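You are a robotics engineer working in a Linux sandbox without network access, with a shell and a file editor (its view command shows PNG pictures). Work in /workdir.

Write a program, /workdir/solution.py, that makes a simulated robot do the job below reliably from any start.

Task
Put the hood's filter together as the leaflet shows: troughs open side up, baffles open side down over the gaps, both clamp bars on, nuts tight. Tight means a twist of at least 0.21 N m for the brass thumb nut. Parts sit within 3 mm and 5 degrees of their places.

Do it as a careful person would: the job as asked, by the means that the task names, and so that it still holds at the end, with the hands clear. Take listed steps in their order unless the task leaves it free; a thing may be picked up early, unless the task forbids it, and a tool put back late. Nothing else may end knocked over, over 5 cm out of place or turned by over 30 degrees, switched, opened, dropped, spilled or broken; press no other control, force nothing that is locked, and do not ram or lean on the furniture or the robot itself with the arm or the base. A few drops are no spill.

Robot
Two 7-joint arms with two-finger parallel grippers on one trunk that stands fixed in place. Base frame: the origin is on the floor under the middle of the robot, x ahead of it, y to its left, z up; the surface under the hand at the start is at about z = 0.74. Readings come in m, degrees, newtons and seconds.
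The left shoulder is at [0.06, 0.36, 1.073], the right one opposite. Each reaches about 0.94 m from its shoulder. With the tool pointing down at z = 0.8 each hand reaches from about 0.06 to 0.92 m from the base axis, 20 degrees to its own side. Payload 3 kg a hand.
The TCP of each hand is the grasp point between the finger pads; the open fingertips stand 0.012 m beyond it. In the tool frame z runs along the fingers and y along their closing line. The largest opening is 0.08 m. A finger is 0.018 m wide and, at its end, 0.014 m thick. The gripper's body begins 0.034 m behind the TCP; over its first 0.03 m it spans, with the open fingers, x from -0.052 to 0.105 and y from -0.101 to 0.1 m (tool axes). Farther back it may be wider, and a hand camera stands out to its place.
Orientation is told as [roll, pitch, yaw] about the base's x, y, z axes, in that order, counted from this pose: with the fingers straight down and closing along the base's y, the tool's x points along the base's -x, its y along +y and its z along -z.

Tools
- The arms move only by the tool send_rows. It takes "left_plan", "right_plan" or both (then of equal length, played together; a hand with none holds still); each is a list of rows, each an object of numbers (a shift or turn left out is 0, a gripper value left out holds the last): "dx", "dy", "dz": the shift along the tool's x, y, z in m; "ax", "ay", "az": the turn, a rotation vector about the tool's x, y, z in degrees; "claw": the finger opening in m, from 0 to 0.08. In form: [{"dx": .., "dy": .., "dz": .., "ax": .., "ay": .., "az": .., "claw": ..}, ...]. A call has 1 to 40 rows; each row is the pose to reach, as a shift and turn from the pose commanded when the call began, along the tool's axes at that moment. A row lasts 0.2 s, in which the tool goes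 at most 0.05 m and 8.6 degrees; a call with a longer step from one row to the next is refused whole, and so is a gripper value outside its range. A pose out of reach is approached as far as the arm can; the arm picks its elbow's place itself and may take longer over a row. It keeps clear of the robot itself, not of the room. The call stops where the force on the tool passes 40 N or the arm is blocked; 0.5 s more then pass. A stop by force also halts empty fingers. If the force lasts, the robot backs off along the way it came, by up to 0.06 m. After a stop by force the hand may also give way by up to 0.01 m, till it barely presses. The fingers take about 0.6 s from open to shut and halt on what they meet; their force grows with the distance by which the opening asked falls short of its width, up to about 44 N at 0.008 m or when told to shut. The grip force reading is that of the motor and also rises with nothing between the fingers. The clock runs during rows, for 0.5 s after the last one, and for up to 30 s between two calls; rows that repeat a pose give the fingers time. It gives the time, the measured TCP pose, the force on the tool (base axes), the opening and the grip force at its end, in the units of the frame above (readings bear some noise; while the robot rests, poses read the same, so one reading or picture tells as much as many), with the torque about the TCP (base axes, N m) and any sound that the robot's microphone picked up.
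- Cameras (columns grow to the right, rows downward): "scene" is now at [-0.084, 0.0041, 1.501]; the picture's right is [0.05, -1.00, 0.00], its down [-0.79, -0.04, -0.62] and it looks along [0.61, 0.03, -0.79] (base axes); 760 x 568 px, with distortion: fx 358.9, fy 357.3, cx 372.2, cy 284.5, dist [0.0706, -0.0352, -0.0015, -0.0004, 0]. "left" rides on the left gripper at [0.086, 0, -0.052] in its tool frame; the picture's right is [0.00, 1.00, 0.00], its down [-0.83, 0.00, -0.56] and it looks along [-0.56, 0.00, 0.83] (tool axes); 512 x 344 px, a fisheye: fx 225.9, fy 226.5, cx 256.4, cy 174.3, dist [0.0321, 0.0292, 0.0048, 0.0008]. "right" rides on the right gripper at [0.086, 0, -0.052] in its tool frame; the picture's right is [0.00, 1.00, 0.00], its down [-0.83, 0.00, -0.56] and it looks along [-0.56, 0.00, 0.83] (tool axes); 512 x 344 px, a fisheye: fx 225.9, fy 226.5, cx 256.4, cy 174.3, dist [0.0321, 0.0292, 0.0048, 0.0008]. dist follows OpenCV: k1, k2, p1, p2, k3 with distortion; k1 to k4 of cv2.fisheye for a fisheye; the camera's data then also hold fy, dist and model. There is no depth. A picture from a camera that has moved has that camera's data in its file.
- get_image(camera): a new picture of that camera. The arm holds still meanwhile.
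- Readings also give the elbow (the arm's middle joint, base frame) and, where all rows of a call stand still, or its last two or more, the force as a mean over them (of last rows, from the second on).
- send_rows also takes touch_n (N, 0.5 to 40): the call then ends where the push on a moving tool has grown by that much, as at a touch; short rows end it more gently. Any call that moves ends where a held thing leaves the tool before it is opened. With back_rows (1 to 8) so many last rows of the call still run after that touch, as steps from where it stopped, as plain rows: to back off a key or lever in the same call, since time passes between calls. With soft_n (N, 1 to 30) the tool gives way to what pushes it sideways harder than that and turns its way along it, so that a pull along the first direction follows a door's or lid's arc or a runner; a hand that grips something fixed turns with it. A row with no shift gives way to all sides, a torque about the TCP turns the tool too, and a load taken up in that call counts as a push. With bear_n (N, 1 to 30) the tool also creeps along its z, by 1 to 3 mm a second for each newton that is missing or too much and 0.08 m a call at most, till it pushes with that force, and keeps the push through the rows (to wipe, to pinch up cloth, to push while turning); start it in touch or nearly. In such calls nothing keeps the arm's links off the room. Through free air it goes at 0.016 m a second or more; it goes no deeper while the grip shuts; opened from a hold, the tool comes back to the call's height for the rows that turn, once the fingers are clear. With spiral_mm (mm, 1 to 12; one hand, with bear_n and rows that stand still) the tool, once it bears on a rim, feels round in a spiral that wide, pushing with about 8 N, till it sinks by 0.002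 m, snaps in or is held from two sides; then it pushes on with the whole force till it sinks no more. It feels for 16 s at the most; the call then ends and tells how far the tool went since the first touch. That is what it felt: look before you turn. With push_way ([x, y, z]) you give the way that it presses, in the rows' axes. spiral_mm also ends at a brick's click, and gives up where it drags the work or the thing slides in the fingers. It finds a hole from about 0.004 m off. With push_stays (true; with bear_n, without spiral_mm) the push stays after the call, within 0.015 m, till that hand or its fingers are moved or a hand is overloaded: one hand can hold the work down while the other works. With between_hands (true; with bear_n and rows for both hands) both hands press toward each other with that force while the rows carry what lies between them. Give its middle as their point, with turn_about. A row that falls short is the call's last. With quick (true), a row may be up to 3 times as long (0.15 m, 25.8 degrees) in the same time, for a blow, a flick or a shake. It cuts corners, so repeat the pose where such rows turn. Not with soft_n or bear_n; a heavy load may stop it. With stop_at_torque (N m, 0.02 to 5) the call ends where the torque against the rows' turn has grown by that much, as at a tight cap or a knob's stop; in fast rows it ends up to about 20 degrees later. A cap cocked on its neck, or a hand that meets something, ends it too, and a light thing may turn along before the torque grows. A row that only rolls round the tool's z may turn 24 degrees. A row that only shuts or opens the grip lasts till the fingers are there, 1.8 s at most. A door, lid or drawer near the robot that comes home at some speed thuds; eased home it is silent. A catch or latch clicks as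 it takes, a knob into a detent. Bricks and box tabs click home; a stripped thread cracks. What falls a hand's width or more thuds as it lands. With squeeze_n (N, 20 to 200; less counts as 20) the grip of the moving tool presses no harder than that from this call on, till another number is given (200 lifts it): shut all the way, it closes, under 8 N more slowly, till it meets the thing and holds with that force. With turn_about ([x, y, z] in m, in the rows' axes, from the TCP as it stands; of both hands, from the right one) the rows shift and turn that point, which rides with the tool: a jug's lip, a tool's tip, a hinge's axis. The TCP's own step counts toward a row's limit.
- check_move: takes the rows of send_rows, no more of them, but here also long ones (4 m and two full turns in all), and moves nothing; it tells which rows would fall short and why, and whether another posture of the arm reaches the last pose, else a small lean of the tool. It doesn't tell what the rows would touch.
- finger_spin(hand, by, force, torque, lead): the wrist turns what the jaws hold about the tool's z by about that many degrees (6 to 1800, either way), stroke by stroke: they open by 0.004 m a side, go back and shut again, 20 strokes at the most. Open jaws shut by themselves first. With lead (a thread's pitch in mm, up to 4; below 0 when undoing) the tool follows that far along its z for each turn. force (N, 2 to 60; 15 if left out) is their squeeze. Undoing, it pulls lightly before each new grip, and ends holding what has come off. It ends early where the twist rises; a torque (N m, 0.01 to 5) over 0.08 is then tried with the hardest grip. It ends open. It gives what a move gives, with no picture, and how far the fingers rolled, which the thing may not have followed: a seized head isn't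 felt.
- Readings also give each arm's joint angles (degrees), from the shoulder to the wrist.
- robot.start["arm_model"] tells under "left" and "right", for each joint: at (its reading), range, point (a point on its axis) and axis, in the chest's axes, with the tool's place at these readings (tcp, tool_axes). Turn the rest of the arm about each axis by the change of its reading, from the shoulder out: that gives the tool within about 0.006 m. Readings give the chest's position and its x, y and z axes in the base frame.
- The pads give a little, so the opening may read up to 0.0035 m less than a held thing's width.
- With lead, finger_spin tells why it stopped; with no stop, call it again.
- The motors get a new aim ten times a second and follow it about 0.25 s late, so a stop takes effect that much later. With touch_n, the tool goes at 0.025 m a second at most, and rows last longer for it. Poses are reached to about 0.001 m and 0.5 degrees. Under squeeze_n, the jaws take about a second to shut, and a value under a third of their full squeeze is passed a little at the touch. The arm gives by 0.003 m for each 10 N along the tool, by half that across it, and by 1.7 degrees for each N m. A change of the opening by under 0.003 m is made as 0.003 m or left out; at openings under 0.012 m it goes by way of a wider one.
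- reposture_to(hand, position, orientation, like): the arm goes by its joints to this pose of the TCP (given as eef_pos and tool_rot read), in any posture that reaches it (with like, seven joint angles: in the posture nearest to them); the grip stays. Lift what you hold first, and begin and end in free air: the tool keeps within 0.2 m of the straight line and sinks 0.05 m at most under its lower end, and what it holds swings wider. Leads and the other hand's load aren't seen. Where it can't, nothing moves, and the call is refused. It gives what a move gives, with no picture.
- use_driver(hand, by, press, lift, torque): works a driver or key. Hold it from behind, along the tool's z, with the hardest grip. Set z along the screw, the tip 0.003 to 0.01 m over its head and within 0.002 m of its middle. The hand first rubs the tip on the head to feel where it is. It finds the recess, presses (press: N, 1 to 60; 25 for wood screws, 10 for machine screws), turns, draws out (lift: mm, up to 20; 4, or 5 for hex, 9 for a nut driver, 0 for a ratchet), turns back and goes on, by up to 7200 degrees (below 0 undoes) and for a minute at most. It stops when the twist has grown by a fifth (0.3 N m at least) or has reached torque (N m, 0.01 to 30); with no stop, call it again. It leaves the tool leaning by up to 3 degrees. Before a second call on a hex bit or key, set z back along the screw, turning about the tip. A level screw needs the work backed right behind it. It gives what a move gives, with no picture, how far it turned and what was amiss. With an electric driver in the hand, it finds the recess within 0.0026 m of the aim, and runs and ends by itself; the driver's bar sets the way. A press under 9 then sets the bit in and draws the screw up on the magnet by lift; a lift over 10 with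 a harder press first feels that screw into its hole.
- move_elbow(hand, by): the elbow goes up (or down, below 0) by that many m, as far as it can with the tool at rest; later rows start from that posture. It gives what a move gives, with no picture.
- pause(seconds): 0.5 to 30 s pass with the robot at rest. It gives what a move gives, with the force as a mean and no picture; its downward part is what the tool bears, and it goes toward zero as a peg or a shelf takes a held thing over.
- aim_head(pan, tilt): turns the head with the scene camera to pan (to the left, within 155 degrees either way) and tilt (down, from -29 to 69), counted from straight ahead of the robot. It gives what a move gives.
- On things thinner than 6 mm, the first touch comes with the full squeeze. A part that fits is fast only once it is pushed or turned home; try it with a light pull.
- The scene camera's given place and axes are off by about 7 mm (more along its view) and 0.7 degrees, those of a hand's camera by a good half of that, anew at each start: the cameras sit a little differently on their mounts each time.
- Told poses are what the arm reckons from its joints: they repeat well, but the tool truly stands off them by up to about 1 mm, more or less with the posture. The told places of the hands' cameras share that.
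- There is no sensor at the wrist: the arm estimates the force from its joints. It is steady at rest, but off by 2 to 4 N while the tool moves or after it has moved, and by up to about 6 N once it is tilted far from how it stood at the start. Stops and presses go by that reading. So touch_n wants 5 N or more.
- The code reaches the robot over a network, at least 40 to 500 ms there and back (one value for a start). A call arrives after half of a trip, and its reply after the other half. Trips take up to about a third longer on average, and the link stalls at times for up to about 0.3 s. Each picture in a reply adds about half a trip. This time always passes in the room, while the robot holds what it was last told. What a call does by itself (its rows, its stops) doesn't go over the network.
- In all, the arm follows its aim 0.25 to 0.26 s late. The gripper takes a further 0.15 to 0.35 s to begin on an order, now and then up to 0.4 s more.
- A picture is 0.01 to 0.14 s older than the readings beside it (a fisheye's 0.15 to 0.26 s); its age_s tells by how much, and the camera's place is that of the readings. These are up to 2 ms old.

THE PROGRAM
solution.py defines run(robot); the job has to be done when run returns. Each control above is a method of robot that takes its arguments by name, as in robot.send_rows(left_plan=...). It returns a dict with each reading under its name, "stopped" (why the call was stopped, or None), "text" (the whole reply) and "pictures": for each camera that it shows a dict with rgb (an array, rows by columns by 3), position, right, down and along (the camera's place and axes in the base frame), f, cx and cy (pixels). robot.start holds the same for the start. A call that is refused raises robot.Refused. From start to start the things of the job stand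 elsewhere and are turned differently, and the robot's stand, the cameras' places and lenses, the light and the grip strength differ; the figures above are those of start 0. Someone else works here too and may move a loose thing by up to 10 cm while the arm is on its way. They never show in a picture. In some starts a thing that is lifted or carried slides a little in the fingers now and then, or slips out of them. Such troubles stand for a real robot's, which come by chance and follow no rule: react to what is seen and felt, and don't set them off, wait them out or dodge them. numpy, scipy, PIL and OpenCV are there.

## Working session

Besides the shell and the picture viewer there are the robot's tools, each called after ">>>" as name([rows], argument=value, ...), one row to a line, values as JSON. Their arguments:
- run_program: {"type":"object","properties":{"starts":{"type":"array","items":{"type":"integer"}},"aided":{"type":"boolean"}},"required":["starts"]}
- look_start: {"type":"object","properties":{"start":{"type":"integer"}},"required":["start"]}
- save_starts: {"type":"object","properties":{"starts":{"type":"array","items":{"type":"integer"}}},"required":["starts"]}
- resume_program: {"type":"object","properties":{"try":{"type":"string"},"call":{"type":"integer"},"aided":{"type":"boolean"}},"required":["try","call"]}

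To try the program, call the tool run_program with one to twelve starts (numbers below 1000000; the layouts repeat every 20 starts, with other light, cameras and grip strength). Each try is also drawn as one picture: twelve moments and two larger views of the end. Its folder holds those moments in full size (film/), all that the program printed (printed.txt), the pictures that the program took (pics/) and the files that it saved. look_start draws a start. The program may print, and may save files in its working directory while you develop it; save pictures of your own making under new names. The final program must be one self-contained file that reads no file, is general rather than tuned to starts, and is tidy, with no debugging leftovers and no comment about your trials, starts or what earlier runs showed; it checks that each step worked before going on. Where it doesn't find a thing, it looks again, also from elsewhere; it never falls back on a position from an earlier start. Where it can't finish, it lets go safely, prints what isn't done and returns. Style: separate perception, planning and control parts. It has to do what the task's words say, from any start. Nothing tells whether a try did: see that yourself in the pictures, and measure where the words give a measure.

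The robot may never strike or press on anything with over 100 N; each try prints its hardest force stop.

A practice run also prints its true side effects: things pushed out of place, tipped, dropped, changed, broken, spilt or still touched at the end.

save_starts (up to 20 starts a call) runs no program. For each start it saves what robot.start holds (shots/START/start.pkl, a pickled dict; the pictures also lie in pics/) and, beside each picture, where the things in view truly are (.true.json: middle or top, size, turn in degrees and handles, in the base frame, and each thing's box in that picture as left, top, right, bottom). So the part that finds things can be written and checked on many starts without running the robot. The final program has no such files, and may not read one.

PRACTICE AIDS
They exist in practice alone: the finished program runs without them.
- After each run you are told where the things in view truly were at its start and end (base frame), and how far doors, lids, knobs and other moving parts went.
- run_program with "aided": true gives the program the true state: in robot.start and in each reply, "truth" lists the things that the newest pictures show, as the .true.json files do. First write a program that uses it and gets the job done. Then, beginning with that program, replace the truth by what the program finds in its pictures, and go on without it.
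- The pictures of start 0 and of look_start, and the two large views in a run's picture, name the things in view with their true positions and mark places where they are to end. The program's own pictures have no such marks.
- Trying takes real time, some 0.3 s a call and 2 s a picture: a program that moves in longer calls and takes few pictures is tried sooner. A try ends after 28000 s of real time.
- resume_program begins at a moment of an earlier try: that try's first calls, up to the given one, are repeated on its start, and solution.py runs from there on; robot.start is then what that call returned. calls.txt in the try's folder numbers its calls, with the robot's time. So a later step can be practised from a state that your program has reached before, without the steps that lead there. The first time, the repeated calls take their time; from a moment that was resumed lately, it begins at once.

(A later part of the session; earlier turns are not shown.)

View /workdir/tmp/a.png

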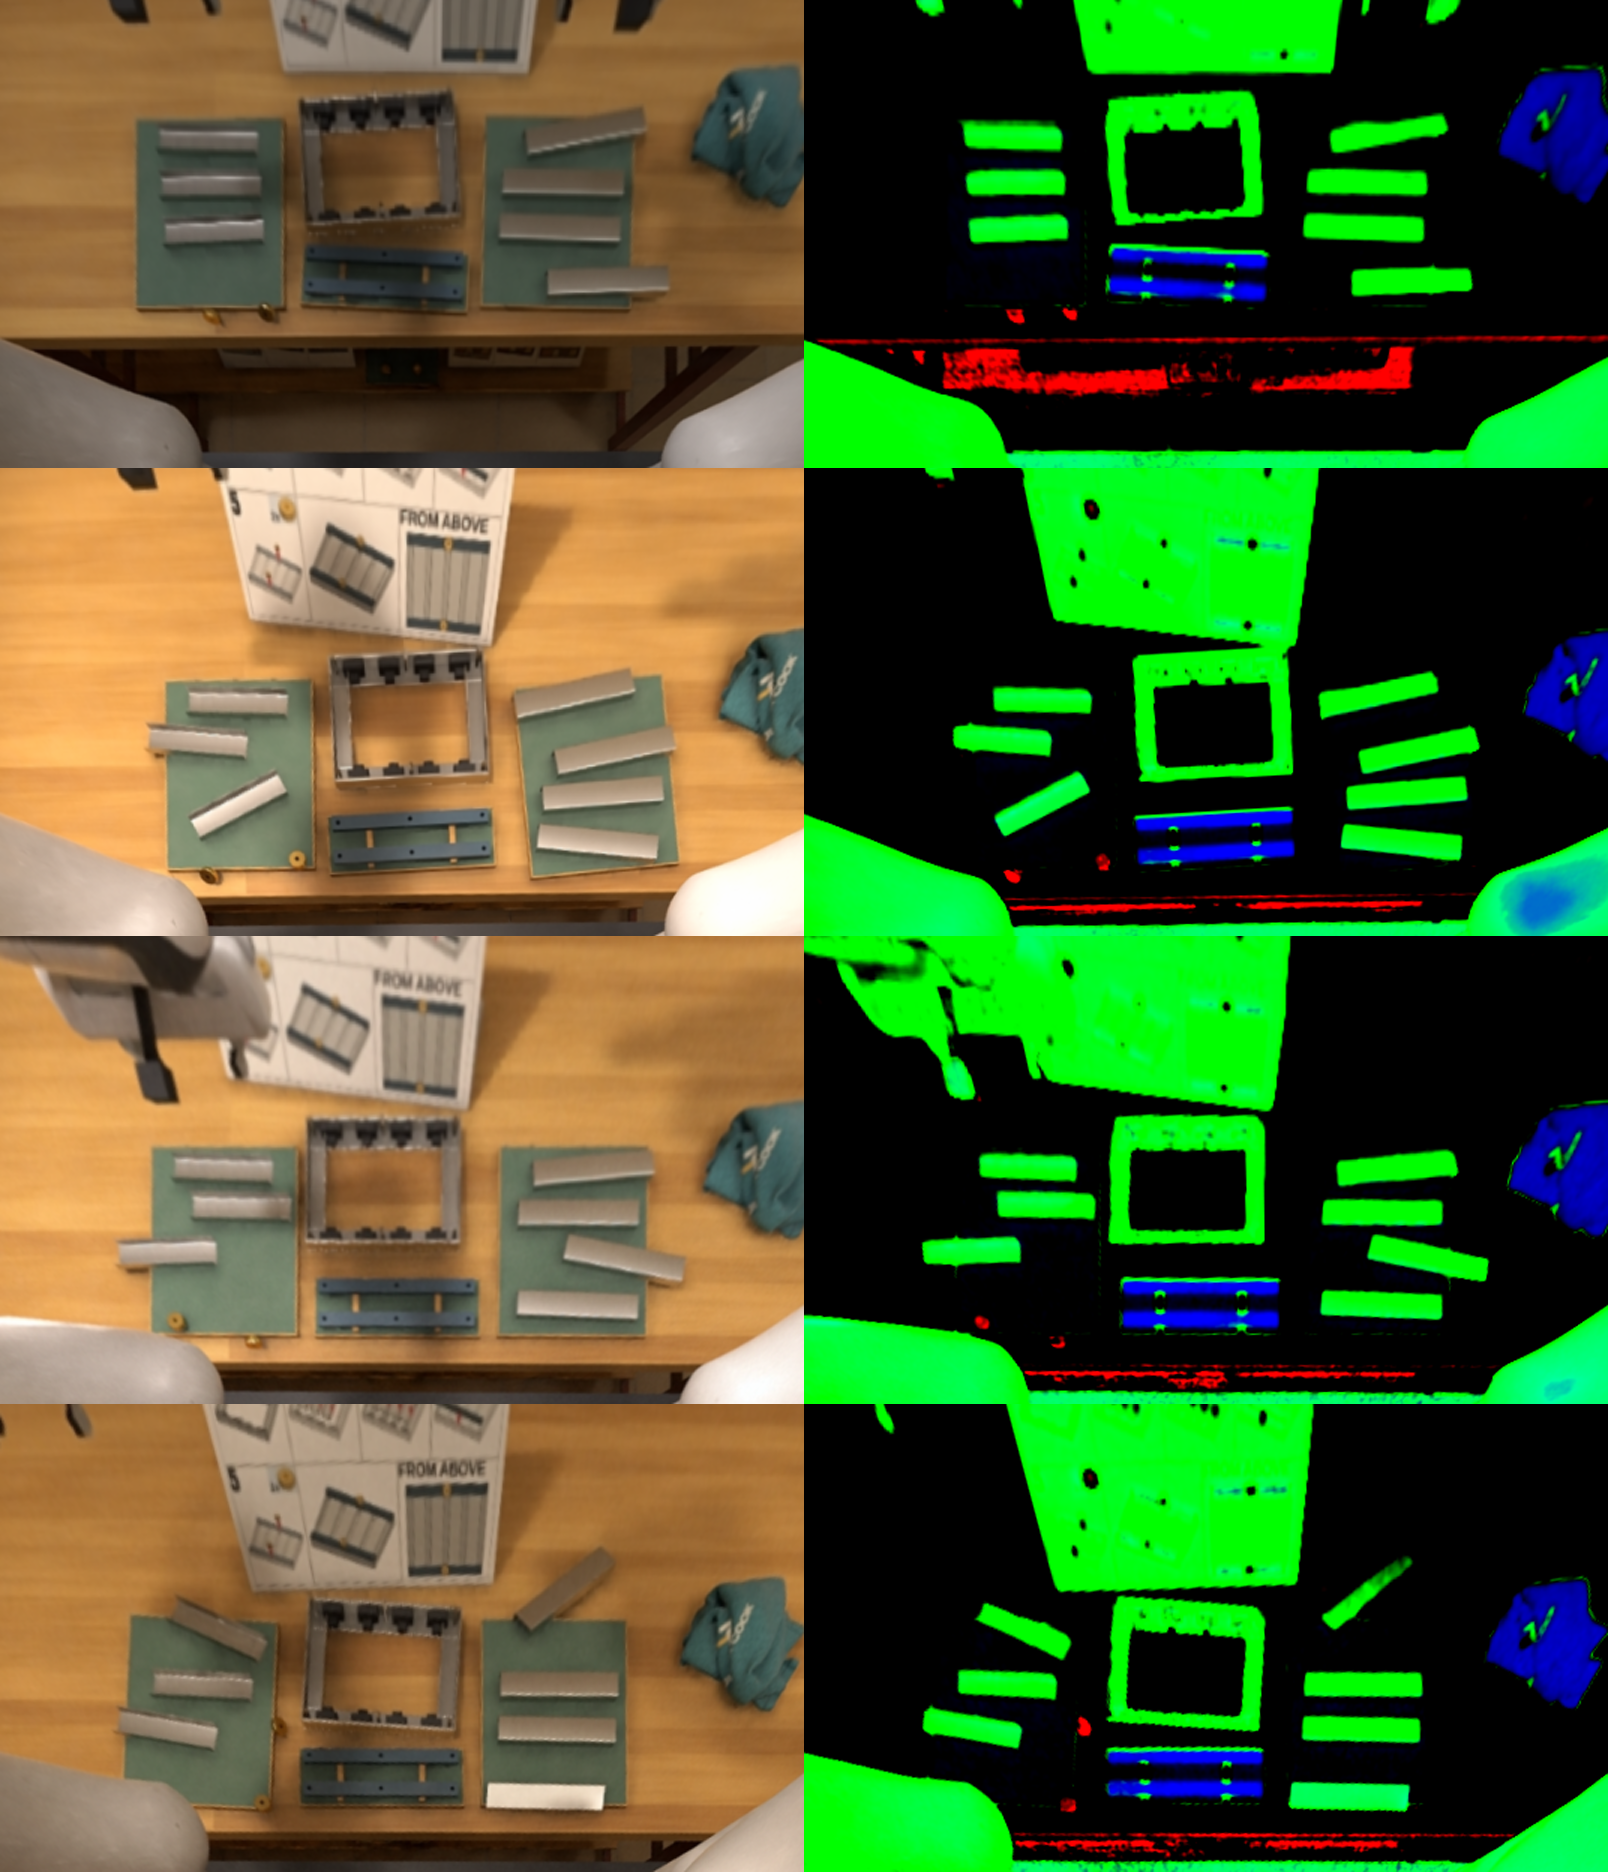

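```bash
cd /workdir && ls -R src dev | head -50 && cat src/a_head.py src/b_shapes.py
```

```text
dev:
base.py
col.py
ex1.py
ex2.py
ex3.py
ex4.py
fit0.py
geo.py
lib.py
sheet.py
sv1.py
t1.py
t10.py
t11.py
t2.py
t3.py
t4.py
t5.py
t6.py
t7.py
t8.py
t9.py

src:
a_head.py
b_shapes.py
c_find.py
c_see.py
d_kin.py
e_arm.py
"""Assemble a baffle filter: three troughs, four baffles, two clamp bars, two thumb nuts.

The file has four parts: geometry and the shapes of the parts, perception, planning, control.
Lengths are in metres, angles in degrees unless a name says otherwise.
"""
import math

import cv2
import numpy as np
from scipy.optimize import least_squares
from scipy.spatial.transform import Rotation

# ======================================================================================
# Geometry
# ======================================================================================

UP = np.array([0.0, 0.0, 1.0])
TOOL_DOWN = np.diag([-1.0, 1.0, -1.0])      # the tool's axes at roll = pitch = yaw = 0


def turn(vector):
    """Rotation matrix of a rotation vector in radians."""
    return cv2.Rodrigues(np.asarray(vector, float))[0]


def turn_vector(matrix):
    return Rotation.from_matrix(matrix).as_rotvec()


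def about(axis, degrees):
    return turn(np.eye(3)["xyz".index(axis)] * math.radians(degrees))


def unit(v):
    v = np.asarray(v, float)
    return v / np.maximum(np.linalg.norm(v, axis=-1, keepdims=True), 1e-12)


def wrap(angle, period=360.0):
    return (angle + period / 2) % period - period / 2


def angle_between(a, b):
    return math.degrees(math.acos(np.clip(unit(a) @ unit(b), -1, 1)))


class Pose:
    """A rigid placement: position p and axes R (as columns)."""

    def __init__(self, p=(0, 0, 0), R=np.eye(3)):
        self.p = np.array(p, float)
        self.R = np.array(R, float)

    @staticmethod
    def flat(x, y, z, yaw=0.0):
        return Pose((x, y, z), about("z", yaw))

    def __matmul__(self, other):
        return Pose(self.R @ other.p + self.p, self.R @ other.R)

    def inv(self):
        return Pose(-self.R.T @ self.p, self.R.T)

    def apply(self, points):
        return np.asarray(points, float) @ self.R.T + self.p

    def shifted(self, shift):
        return Pose(self.p + shift, self.R)

    def raised(self, height):
        return self.shifted(height * UP)

    def at_height(self, z):
        return self.raised(z - self.p[2])

    def nudged(self, step):
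        """Moved by step[:3] and turned by step[3:] (radians), both in its own axes."""
        return self @ Pose(step[:3], turn(step[3:]))

    def step_to(self, other):
        return np.r_[self.R.T @ (other.p - self.p), turn_vector(self.R.T @ other.R)]

    @property
    def yaw(self):
        return math.degrees(math.atan2(self.R[1, 0] - self.R[0, 1], self.R[0, 0] + self.R[1, 1]))

    @property
    def tilt(self):
        return angle_between(self.R[:, 2], UP)


def tool_pose(position, yaw=0.0, pitch=0.0):
    """A hand pointing down; a positive pitch turns its camera towards straight down."""
    return Pose(position, about("z", yaw) @ about("y", pitch) @ TOOL_DOWN)




# ======================================================================================
# Shapes (given in millimetres, kept in metres)
# ======================================================================================

MM = 0.001
TABLE = 0.74
BOARD = TABLE + 0.012                       # top of the boards that the parts lie on
LEAFLET_HALF_WIDTH, LEAFLET_HEIGHT, LEAFLET_LEAN = 0.21, 0.265, 0.585


class Shape:
    """Samples along a thing's edges, and boxes that stand for it where it blocks the view."""

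    def __init__(self, name, size=(0, 0, 0), colour=None):
        self.name, self.colour = name, colour
        self.length, self.width, self.height = np.array(size) * MM
        self.edges = np.zeros((0, 4, 3))    # point, tangent and the normals of the two faces
        self.colours = np.zeros(0, "U5")
        self.creases = np.zeros(0, bool)    # shows even where both faces are in view
        self.boxes = np.zeros((0, 2, 3))
        self.dark = np.zeros(0, bool)

    def edge(self, colour, a, b, faces, spacing, crease=False):
        a, b = np.array(a, float), np.array(b, float)
        count = max(1, round(np.linalg.norm(b - a) / spacing))
        rows = [[(a + (b - a) * (k + 0.5) / count) * MM, unit(b - a), *faces] for k in range(count)]
        self.edges = np.concatenate([self.edges, rows])
        self.colours = np.r_[self.colours, [colour] * count]
        self.creases = np.r_[self.creases, [crease] * count]

    def solid(self, x, y, z, dark=False):
        self.boxes = np.concatenate([self.boxes, [np.sort([x, y, z]).T * MM]])
        self.dark = np.r_[self.dark, dark]

    def prism(self, colour, corners, z, spacing, edges="top side foot", creases=""):
        """The edges of an upright prism whose corners run anticlockwise."""
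        corners = np.array(corners, float)
        sides = np.roll(corners, -1, 0) - corners
        normals = unit(np.c_[sides[:, 1], -sides[:, 0], np.zeros(len(sides))])
        for k, (a, b) in enumerate(zip(corners, corners + sides)):
            lines = {"top": ((*a, z[1]), (*b, z[1]), (normals[k], UP)),
                     "foot": ((*a, z[0]), (*b, z[0]), (normals[k], -UP)),
                     "side": ((*a, z[0]), (*a, z[1]), (normals[k], normals[k - 1]))}
            for name in edges.split():
                self.edge(colour, *lines[name], spacing, name in creases)

    def box(self, colour, x, y, z, spacing, **options):
        (x0, x1), (y0, y1) = sorted(x), sorted(y)
        self.prism(colour, [(x0, y0), (x1, y0), (x1, y1), (x0, y1)], z, spacing, **options)
        self.solid(x, y, z, colour == "black")

    def cylinder(self, colour, x, y, radius, z, count, **options):
        angles = np.arange(count) * 2 * math.pi / count
        ring = np.c_[np.cos(angles), np.sin(angles)] * radius / math.cos(math.pi / count) ** 0.7
        self.prism(colour, ring + (x, y), z, 2.0, **options)
        half = 0.68 * radius
        if z[1] > z[0]:
            self.solid((x - half, x + half), (y - half, y + half), z)


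def frame_shape():
    """x runs along the channels, y along the bars; the origin lies on the table."""
    shape = Shape("frame")
    for end in (-1, 1):
        for y in (-90, -30, 30, 90):
            shape.box("black", (85.1 * end, 100.5 * end), (y - 17.6, y + 17.6), (4.8, 21.8), 4)
            shape.box("black", (70.8 * end, 85.0 * end), (y - 8.1, y + 8.1), (4.8, 12.1), 4)
        shape.solid((101 * end, 105.5 * end), (-130, 130), (0, 24.9), dark=True)   # mirrors the blocks
        shape.solid((-105, 105), (128 * end, 130.3 * end), (0, 25.6))
        shape.solid((-85, 85), (99 * end, 100.5 * end), (0, 18))
        x, y = 105.6 * end, 130.4 * end
        shape.edge("steel", (x, -128, 24.9), (x, 128, 24.9), ((end, 0, 0), UP), 5, crease=True)
        shape.edge("steel", (-103, y, 25.6), (103, y, 25.6), ((0, end, 0), UP), 5, crease=True)
    return shape


def trough_shape():
    shape = Shape("trough", (168, 42, 14), "steel")
    shape.solid((-84, 84), (-21, 21), (-7, -6))
    for side in (-1, 1):
        x, y = 84 * side, 21.2 * side
        shape.solid((-84, 84), (19.8 * side, 21 * side), (-7, 7))
        shape.edge("steel", (-84, y, 7), (84, y, 7), ((0, side, 0), UP), 4, crease=True)
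        shape.edge("steel", (x, -18, -6), (x, 18, -6), ((side, 0, 0), UP), 1.5, crease=True)
    return shape


def baffle_shape():
    shape = Shape("baffle", (200, 42, 16), "steel")
    shape.solid((-100, 100), (-19, 19), (-8, 7.8))
    shape.solid((-100, 100), (-20.8, 20.8), (-8, 5.8))
    for side in (-1, 1):
        x, flat, wall = 100.1 * side, 19.1 * side, 21 * side
        shape.edge("steel", (-100, flat, 8), (100, flat, 8), ((0, side, 0), UP), 8, crease=True)
        shape.edge("steel", (-100, wall, 6.3), (100, wall, 6.3), ((0, side, 0), UP), 5)
        shape.edge("steel", (x, -18, 8), (x, 18, 8), ((side, 0, 0), UP), 1.5, crease=True)
    return shape


def bar_shape(on_stud=False):
    shape = Shape("bar", (262, 23, 8), "blue")
    shape.box("blue", (-131.1, 131.1), (-11.5, 11.5), (-4, 4), 4, edges="top", creases="top")
    if on_stud:
        shape.cylinder("steel", 0, 0, 3.0, (4, 11.3), 16, edges="side")
    for x in () if on_stud else (-121, 0, 121):
        shape.cylinder("black", x, 0, 3.1, (4, 4), 16, edges="top", creases="top")
    return shape


def nut_shape():
    """A knurled disc on a boss."""
    shape = Shape("nut", (27, 27, 14), "brass")
    shape.cylinder("brass", 0, 0, 13.4, (-2.8, 7), 32, creases="top")
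    shape.cylinder("brass", 0, 0, 7.0, (-7, -2.8), 16, edges="side foot")
    shape.cylinder("black", 0, 0, 2.95, (7, 7), 16, edges="top", creases="top")
    shape.cylinder("black", 0, 0, 2.95, (-7, -7), 16, edges="foot", creases="foot")
    return shape


def hand_shape(opening):
    """The fingers and the gripper's body, a little oversize, in the tool's axes."""
    shape, half = Shape("hand"), opening / MM / 2
    for side in (-1, 1):
        shape.solid((-10, 10), ((half + 1) * side, (half + 16) * side), (-14, 14))
        shape.solid((-12, 12), ((half + 7) * side, (half + 30) * side), (-28, -6))
        shape.solid((-12, 12), ((half + 12) * side, (half + 42) * side), (-50, -20))
    shape.solid((-50, 32), (-104, 104), (-100, -37))
    return shape


FRAME, TROUGH, BAFFLE, NUT = frame_shape(), trough_shape(), baffle_shape(), nut_shape()
BAR, BAR_ON_STUD = bar_shape(), bar_shape(on_stud=True)
```

```bash
cd /workdir && cat src/c_see.py src/c_find.py
```

```text
# ======================================================================================
# Perception: pictures
# ======================================================================================

# Colours as stretches of the plane (log red/green, log green/blue), counted from the boards' green.
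BOARD_GREEN = np.array([-0.12, 0.23])
COLOURS = {"green": ((-0.02, -0.02), (0.03, 0.03), 0.07),
           "wood": ((0.42, 0.27), (0.54, 0.52), 0.09),
           "steel": ((0.15, -0.16), (0.30, 0.05), 0.07),
           "blue": ((-0.06, -0.32), (0.07, -0.23), 0.07)}


def blur(image, sigma):
    return cv2.GaussianBlur(image, (0, 0), sigma)


def ramp(value, low, high):
    return np.clip((value - low) / (high - low), 0, 1)


class Picture:
    """A picture with its lens, its place and the hand that stands in its view."""

    def __init__(self, data, mount=Pose(), hand=()):
        self.data, self.hand = data, list(hand)
        self.given = Pose(data["position"], np.array([data["right"], data["down"], data["along"]]).T)
        self.camera = self.given @ mount
        self.fisheye = data["model"] == "fisheye"
        self.rgb = blur(np.asarray(data["rgb"], np.float32), 0.6)
        logs = np.log(blur(self.rgb, 0.8) + 4)
        self.light = logs.mean(2)
        chroma = -np.diff(logs, axis=2)
        green = BOARD_GREEN
        for tolerance in (0.12, 0.06):
            sample = chroma[::3, ::3][self.light[::3, ::3] > 3.6]
            sample = sample[np.abs(sample - green).max(1) < tolerance]
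            green = np.median(sample, axis=0) if len(sample) > 150 else green
        self.chroma = (chroma - green).astype(np.float32)
        self.layers = {}

    def layer(self, colour):
        """How much each pixel looks like the colour, from 0 to 1."""
        if colour not in self.layers:
            self.layers[colour] = self._likeness(colour).astype(np.float32)
        return self.layers[colour]

    def _likeness(self, colour):
        red, yellow = self.chroma[..., 0], self.chroma[..., 1]
        if colour == "black":
            return np.clip((5.2 - self.light) / 2.4, 0, 1)
        if colour == "blue":
            return ramp(-yellow - 0.3 * np.maximum(red, 0), 0.0, 0.24)
        if colour == "brass":
            return ramp(yellow - np.maximum(0.2 + 0.55 * red, 1.1 * red - 0.02), 0.0, 0.14)
        if colour == "metal":
            return 1 - np.maximum(self.layer("green"), ramp(yellow, 0.10, 0.24))
        a, b, width = (np.array(v, np.float32) for v in COLOURS[colour])
        along = np.clip((self.chroma - a) @ (b - a) / ((b - a) @ (b - a)), 0, 1)
        distance = np.linalg.norm(self.chroma - a - along[..., None] * (b - a), axis=2)
        return ramp(distance, 1.6 * width, 0.6 * width)

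    def pixels(self, points):
        c, k = self.camera.inv().apply(points), self.data["dist"]
        if self.fisheye:
            radius = np.hypot(c[..., 0], c[..., 1]) + 1e-12
            angle = np.arctan2(radius, c[..., 2])
            scale = angle * np.polyval([*k[::-1], 1], angle ** 2) / radius
            x, y = c[..., 0] * scale, c[..., 1] * scale
        else:
            a, b = (np.clip(c[..., i] / np.maximum(c[..., 2], 1e-3), -1.4, 1.4) for i in (0, 1))
            r2 = a * a + b * b
            scale = np.polyval([k[4], k[1], k[0], 1], r2)
            x = a * scale + 2 * k[2] * a * b + k[3] * (r2 + 2 * a * a)
            y = b * scale + 2 * k[3] * a * b + k[2] * (r2 + 2 * b * b)
        return np.stack([self.data["f"] * x + self.data["cx"], self.data["fy"] * y + self.data["cy"]], -1)

    def inside(self, pixels, border=4):
        height, width = self.light.shape
        u, v = pixels[..., 0], pixels[..., 1]
        within = (u > border) & (v > border) & (u < width - border) & (v < height - border)
        if self.fisheye:
            within &= np.hypot(u - width / 2, v - height / 2) < 0.5 * width - border
        return within

    @staticmethod
    def sample(image, pixels):
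        return cv2.remap(image, pixels.astype(np.float32), None, cv2.INTER_LINEAR,
                         borderMode=cv2.BORDER_REPLICATE)

    def first_hits(self, points, things):
        """For the ray to each point: the share of its length at which it meets a thing, and
        whether that thing is dark."""
        nearest, dark = np.full(len(points), np.inf), np.zeros(len(points), bool)
        for shape, pose in self.hand + list(things):
            eye = pose.inv().apply(self.camera.p)
            ways = ((points - self.camera.p) @ pose.R + 1e-9).astype(np.float32)
            cuts = (shape.boxes - eye).astype(np.float32)[None] / ways[:, None, None]
            enter = np.minimum(cuts[:, :, 0], cuts[:, :, 1]).max(2)
            leave = np.maximum(cuts[:, :, 0], cuts[:, :, 1]).min(2)
            enter = np.where((enter < leave) & (enter > 0), enter, np.inf)
            closer = enter.min(1) < nearest
            dark = np.where(closer, shape.dark[enter.argmin(1)], dark)
            nearest = np.minimum(nearest, enter.min(1))
        return nearest, dark


# ======================================================================================
# Perception: fitting a shape's edges
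# ======================================================================================

PITCH = 0.5                                 # pixels between the samples across an edge


class Edges:
    """The edges of a shape that a picture can show, and the contrast found across each."""

    def __init__(self, picture, shape, pose, things, reach):
        own, tangent, face_a, face_b = shape.edges.transpose(1, 0, 2)
        sight = unit(pose.inv().apply(picture.camera.p) - own)
        sees_a, sees_b = (sight * face_a).sum(1) > 0, (sight * face_b).sum(1) > 0
        outward = unit(np.cross(tangent, sight))
        lean = np.where((sees_a & sees_b)[:, None], face_a, face_a + face_b)
        outward *= np.sign((outward * lean).sum(1, keepdims=True))
        keep = (sees_a != sees_b) | (sees_b & shape.creases)
        keep &= np.abs((tangent * sight).sum(1)) < 0.95
        keep &= picture.inside(picture.pixels(pose.apply(own)))
        keep = np.flatnonzero(keep)
        probes = pose.apply(own + 0.5 * MM * (outward + sight))[keep]
        hit, dark = picture.first_hits(probes, [(shape, pose), *things])
        keep = keep[(hit > 0.995) & ~(dark & (shape.colours[keep] == "black"))]
        self.index, self.count = keep, len(keep)
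        self.own, self.colours = own[keep], shape.colours[keep]
        self._project(picture, pose, tangent[keep], outward[keep])
        self.offsets = np.arange(-reach, reach + PITCH / 2, PITCH)
        self.peaks = self.places = np.zeros((0, len(self.offsets)))
        if self.count:
            self._measure(picture, reach)

    def _project(self, picture, pose, tangent, outward):
        """Where each sample lies, and how far a step of the pose moves it across its edge."""
        self.at = picture.pixels(pose.apply(self.own))
        moved = picture.pixels(pose.apply(self.own[:, None] + 1e-5 * np.eye(3)))
        flow = (moved - self.at[:, None]) / 1e-5
        self.along = unit(np.einsum("nk,nkp->np", tangent, flow))
        self.across = self.along[:, ::-1] * (1, -1)
        self.across *= np.sign(np.einsum("nk,nkp,np->n", outward, flow, self.across))[:, None]
        slope = np.einsum("nkp,np->nk", flow, self.across)
        self.slopes = np.c_[slope, np.cross(self.own, slope)]

    def _measure(self, picture, reach):
        """Rates each local peak of contrast from 0 to 1; the shape's colour belongs inside."""
        pad = 6
        span = np.arange(-reach - pad * PITCH, reach + (pad + 0.5) * PITCH, PITCH)
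        lines = self.at[:, None] + span[:, None] * self.across[:, None]
        profile = sum(picture.sample(picture.rgb, lines + k * self.along[:, None])
                      for k in (-1.5, 0, 1.5)) / 3

        def shifted(table, k):
            return table[:, pad + k:len(span) - pad + k]

        steep = np.linalg.norm(np.roll(profile, -1, 1) - np.roll(profile, 1, 1), axis=2)
        left, middle, right = (shifted(steep, k) for k in (-1, 0, 1))
        level = (shifted(profile, -3) + shifted(profile, 3)).mean(2) / 2
        contrast = (middle / (4.0 + 0.04 * level)) ** 2
        likeness = np.zeros(steep.shape)
        for colour in set(self.colours):
            rows = self.colours == colour
            likeness[rows] = picture.sample(picture.layer(colour), lines[rows])
        sense = np.clip(2.5 * (shifted(likeness, -5) - shifted(likeness, 5)), -1, 1)
        is_peak = (middle >= left) & (middle > right) & picture.inside(shifted(lines, 0), 2)
        self.peaks = is_peak * contrast / (1 + contrast) * (0.5 + 0.5 * sense)
        bend = np.minimum(left - 2 * middle + right, -1e-6)
        self.places = self.offsets + PITCH * np.clip(0.5 * (left - right) / bend, -0.5, 0.5)

    def nearness(self, sigma):
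        """For each sample and offset, the rating of the best peak within about sigma pixels."""
        table = self.peaks.copy()
        for k in range(1, min(int(2.5 * sigma / PITCH), len(self.offsets) - 1) + 1):
            fade = math.exp(-0.5 * (k * PITCH / sigma) ** 2)
            table[:, k:] = np.maximum(table[:, k:], fade * self.peaks[:, :-k])
            table[:, :-k] = np.maximum(table[:, :-k], fade * self.peaks[:, k:])
        return table

    def rate(self, table, steps):
        columns = np.rint((steps @ self.slopes.T - self.offsets[0]) / PITCH).astype(int)
        return table[np.arange(self.count), np.clip(columns, 0, len(self.offsets) - 1)].sum(1)

    def match(self, step, sigma):
        """The peak that each sample takes after a step of the pose, and its weight."""
        miss = self.places - (self.slopes @ step)[:, None]
        rating = self.peaks * np.exp(-0.5 * (miss / sigma) ** 2)
        rows, best = np.arange(self.count), rating.argmax(1)
        return self.places[rows, best], rating[rows, best]


class Fit:
    """A fitted pose, the mean rating of its edges, and its covariance in its own axes."""

    def __init__(self, pose, support=0.0, covariance=np.eye(6), count=0):
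        self.pose, self.support, self.covariance, self.count = pose, support, covariance, count
        self.doubt = np.sqrt(np.diag(covariance))


def spread_of(x=0.0, y=0.0, z=0.0, roll=0.0, pitch=0.0, yaw=0.0):
    """How far a pose may be off, in millimetres and degrees along its own axes."""
    return np.r_[np.array([x, y, z]) * MM, np.radians([roll, pitch, yaw])] + 1e-7


def coarse_step(views, offset, spread, sigma):
    """The best step of the pose, by drawing ever closer round the best of many random ones."""
    random = np.random.default_rng(0)
    mean, covariance = -offset / spread / 2, np.eye(6)
    for stage in range(8):
        tables = [edges.nearness(max(1.2, sigma * 0.75 ** stage)) for edges in views]
        draws = random.multivariate_normal(mean, covariance, 1500 if stage == 0 else 400, method="cholesky")
        draws[0], draws[1] = mean, 0
        score = sum(edges.rate(table, draws * spread) for edges, table in zip(views, tables))
        score = score - 0.5 * ((draws + offset / spread) ** 2).sum(1)
        best = draws[np.argsort(-score)[:30]]
        mean, covariance = best[0], np.cov(best.T) + 1e-4 * np.eye(6)
    return mean * spread


def fine_step(views, offset, spread, noise=1.2):
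    step, slopes = np.zeros(6), np.concatenate([edges.slopes for edges in views]) / noise
    for sigma in (1.5, 1.2, 1.0, 0.8, 0.8):
        places, weights = map(np.concatenate, zip(*(edges.match(step, sigma) for edges in views)))
        covariance = np.linalg.inv(slopes.T * weights @ slopes + np.diag(spread ** -2.0))
        step = covariance @ (slopes.T * weights @ places / noise - offset / spread ** 2)
    return step, covariance


def fit(pictures, shape, guess, spread, things=(), reaches=(16, 8)):
    """Fits a shape's edges near a guess; things are (shape, pose) pairs that block the view."""
    pose = guess
    for stage, reach in enumerate((*reaches, 4, 4)):
        views = [Edges(picture, shape, pose, things, reach) for picture in pictures]
        count = sum(edges.count for edges in views)
        if count < 12:
            return Fit(guess)
        offset = guess.step_to(pose)
        if stage < len(reaches):
            step = coarse_step(views, offset, spread, reach / 4)
        else:
            step, covariance = fine_step(views, offset, spread)
        pose = pose.nudged(step)
    support = sum(edges.match(step, 1.0)[1].sum() for edges in views) / count
    return Fit(pose, support, covariance, count)


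def calibrate(sightings, guess):
    """The camera's mount and the frame's place that best explain fits from several sides.

    sightings holds pairs of a picture and the frame's fit in it, with all six axes free."""
    slack = np.diag(spread_of(0.4, 0.4, 0.4, 0.1, 0.1, 0.1) ** 2)     # the arm's own error
    weights = [np.linalg.inv(np.linalg.cholesky(found.covariance + slack)) for _, found in sightings]

    def unpack(x):
        return Pose().nudged(x[:6]), guess.nudged(np.r_[x[6:8], 0, 0, 0, x[8]])

    def misfit(x):
        mount, frame = unpack(x)
        misses = [weight @ found.pose.step_to(picture.camera @ (picture.given @ mount).inv() @ frame)
                  for weight, (picture, found) in zip(weights, sightings)]
        return np.concatenate([*misses, x[:6] / spread_of(6, 6, 6, 0.6, 0.6, 0.6)])

    result = least_squares(misfit, np.zeros(9), x_scale=1e-3, loss="soft_l1", f_scale=2.0)
    return (*unpack(result.x), np.abs(result.fun).max())


# ======================================================================================
# Perception: finding things
# ======================================================================================

WORKSPACE = ((0.14, 0.92), (-0.62, 0.72))
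PARTS_PLANE = BOARD + 0.014


def mirrored(zones):
    return [(weight / 2, sorted((sign * x[0], sign * x[1])), y) for weight, x, y in zones for sign in (-1, 1)]


def pattern_of(shape):
    """Zones (weight, x range, range of |y|) where the shape's colour should and should not be."""
    x, y = shape.length / MM / 2, shape.width / MM / 2
    if shape is NUT:
        return mirrored([(1.0, (0, 8), (0, 8)), (-0.5, (19, 27), (0, 27)), (-0.5, (0, 19), (19, 27))])
    return mirrored([(0.5, (0, x - 14), (0, y - 3)), (0.5, (x - 14, x - 2), (0, y - 3)),
                     (-0.5, (0, x), (y + 3, y + 11)), (-0.5, (x + 3, x + 14), (0, y))])


FRAME_RING = mirrored([(0.5, (74, 104), (0, 128)), (0.5, (0, 72), (104, 128)),
                       (-0.3, (114, 126), (0, 131)), (-0.3, (0, 106), (140, 152))])
FRAME_EMPTY = FRAME_RING + mirrored([(-0.6, (0, 60), (0, 88))])
LEAFLET_FOOT = [(0.5, (0, 10), (0, 205)), (0.5, (10, 40), (180, 205)),
                (-0.5, (-10, 0), (0, 205)), (-0.5, (5, 30), (222, 250))]


def around(point, radius):
    return tuple((max(low, middle - radius), min(high, middle + radius))
                 for middle, (low, high) in zip(point, WORKSPACE))


class TopView:
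    """A picture laid flat on a level plane."""

    def __init__(self, picture, z, bounds=WORKSPACE, step=2.5 * MM):
        self.picture, self.step = picture, step
        xs, ys = (np.arange(low, high, step) for low, high in bounds)
        self.points = np.stack(np.meshgrid(xs, ys, [z], indexing="ij"), -1)[:, :, 0]
        self.pixels = picture.pixels(self.points)
        hidden = picture.first_hits(self.points.reshape(-1, 3), ())[0] < 1
        self.seen = picture.inside(self.pixels) & ~hidden.reshape(self.points.shape[:2])

    def layer(self, colour):
        return self.picture.sample(self.picture.layer(colour), self.pixels) * self.seen

    def match(self, layer, zones, yaws):
        """For each place, how well the zones match there at the best yaw, and that yaw."""
        half = math.ceil(max(math.hypot(np.abs(x).max(), y[1]) for _, x, y in zones) * MM / self.step)
        u, v = np.mgrid[-half:half + 1, -half:half + 1] * self.step / MM
        best, best_yaw = np.full(layer.shape, -9, np.float32), np.zeros(layer.shape)
        for yaw in yaws:
            cos, sin = math.cos(math.radians(yaw)), math.sin(math.radians(yaw))
            x, y = cos * u + sin * v, np.abs(cos * v - sin * u)
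            masks = [(x >= xs[0]) & (x < xs[1]) & (y >= ys[0]) & (y < ys[1]) for _, xs, ys in zones]
            kernel = sum(zone[0] * mask / mask.sum() for zone, mask in zip(zones, masks))
            score = cv2.filter2D(layer, -1, kernel.astype(np.float32), borderType=cv2.BORDER_CONSTANT)
            best_yaw[score > best] = yaw
            best = np.maximum(best, score)
        return best, best_yaw

    def best(self, score, yaws):
        index = np.unravel_index(score.argmax(), score.shape)
        return float(score[index]), Pose.flat(*self.points[index], yaws[index])


def find_frame(picture, near=None):
    """The empty frame anywhere, or the frame in any state near where it was."""
    view = TopView(picture, TABLE + 0.018, around(near.p, 0.3) if near else WORKSPACE)
    yaws = np.arange(-36, 37, 3) + (near.yaw if near else 0)
    score, yaws = view.match(view.layer("metal"), FRAME_RING if near else FRAME_EMPTY, yaws)
    if near:
        score[np.linalg.norm(view.points[..., :2] - near.p[:2], axis=2) > 0.13] = -9
    score, pose = view.best(score, yaws)
    return pose.at_height(TABLE) if score > 0.4 else None


def find_leaflet(picture, frame):
    """The middle of the leaflet's lower edge, with x pointing away from the frame."""
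    view = TopView(picture, TABLE, around(frame.apply([0.2, 0, 0]), 0.36))
    local = frame.inv().apply(view.points)
    layer = view.layer("steel") * (local[..., 0] > 0.112)
    score, yaws = view.match(layer, LEAFLET_FOOT, np.arange(-30, 31, 2))
    score[(local[..., 0] < 0.125) | (local[..., 0] > 0.32)] = -9
    score, pose = view.best(score, yaws)
    return pose if score > 0.45 else None


def behind_leaflet(eye, points, leaflet):
    """Whether the sight lines to the points pass through the leaflet."""
    eye, points = leaflet.inv().apply(eye), leaflet.inv().apply(points)
    normal = np.array([1, 0, -LEAFLET_LEAN])
    share = (-0.008 - eye @ normal) / ((points - eye) @ normal + 1e-9)
    cut = eye + share[..., None] * (points - eye)
    return ((share > 0) & (share < 1) & (np.abs(cut[..., 1]) < LEAFLET_HALF_WIDTH + 0.012)
            & (cut[..., 2] < LEAFLET_HEIGHT + 0.015))


def find_parts(picture, shapes, frame, leaflet, bounds=WORKSPACE, least=0.45):
    """Loose parts of one colour, as (score, shape, pose), best first."""
    view = TopView(picture, PARTS_PLANE - (0.006 if shapes[0] is NUT else 0), bounds)
    local = np.abs(frame.inv().apply(view.points))
    free = (local[..., 0] > 0.110) | (local[..., 1] > 0.135)
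    if leaflet:
        free &= ~behind_leaflet(picture.camera.p, view.points, leaflet)
    layer = view.layer(shapes[0].colour) * free
    yaws = [0] if shapes[0] is NUT else np.arange(-90, 90, 4)
    maps = [view.match(layer, pattern_of(shape), yaws) for shape in shapes]
    found = []
    while len(found) < 12:
        bests = [view.best(*both) for both in maps]
        k = int(np.argmax([score for score, _ in bests]))
        (score, pose), shape = bests[k], shapes[k]
        if score < least:
            break
        found.append((score, shape, pose.at_height(PARTS_PLANE + 0.001 - shape.height / 2)))
        local = np.abs(pose.inv().apply(view.points))
        taken = (local[..., 0] < 0.5 * shape.length + 0.012) & (local[..., 1] < 0.5 * shape.width + 0.012)
        for score_map, _ in maps:
            score_map[taken] = -9
    return found
```

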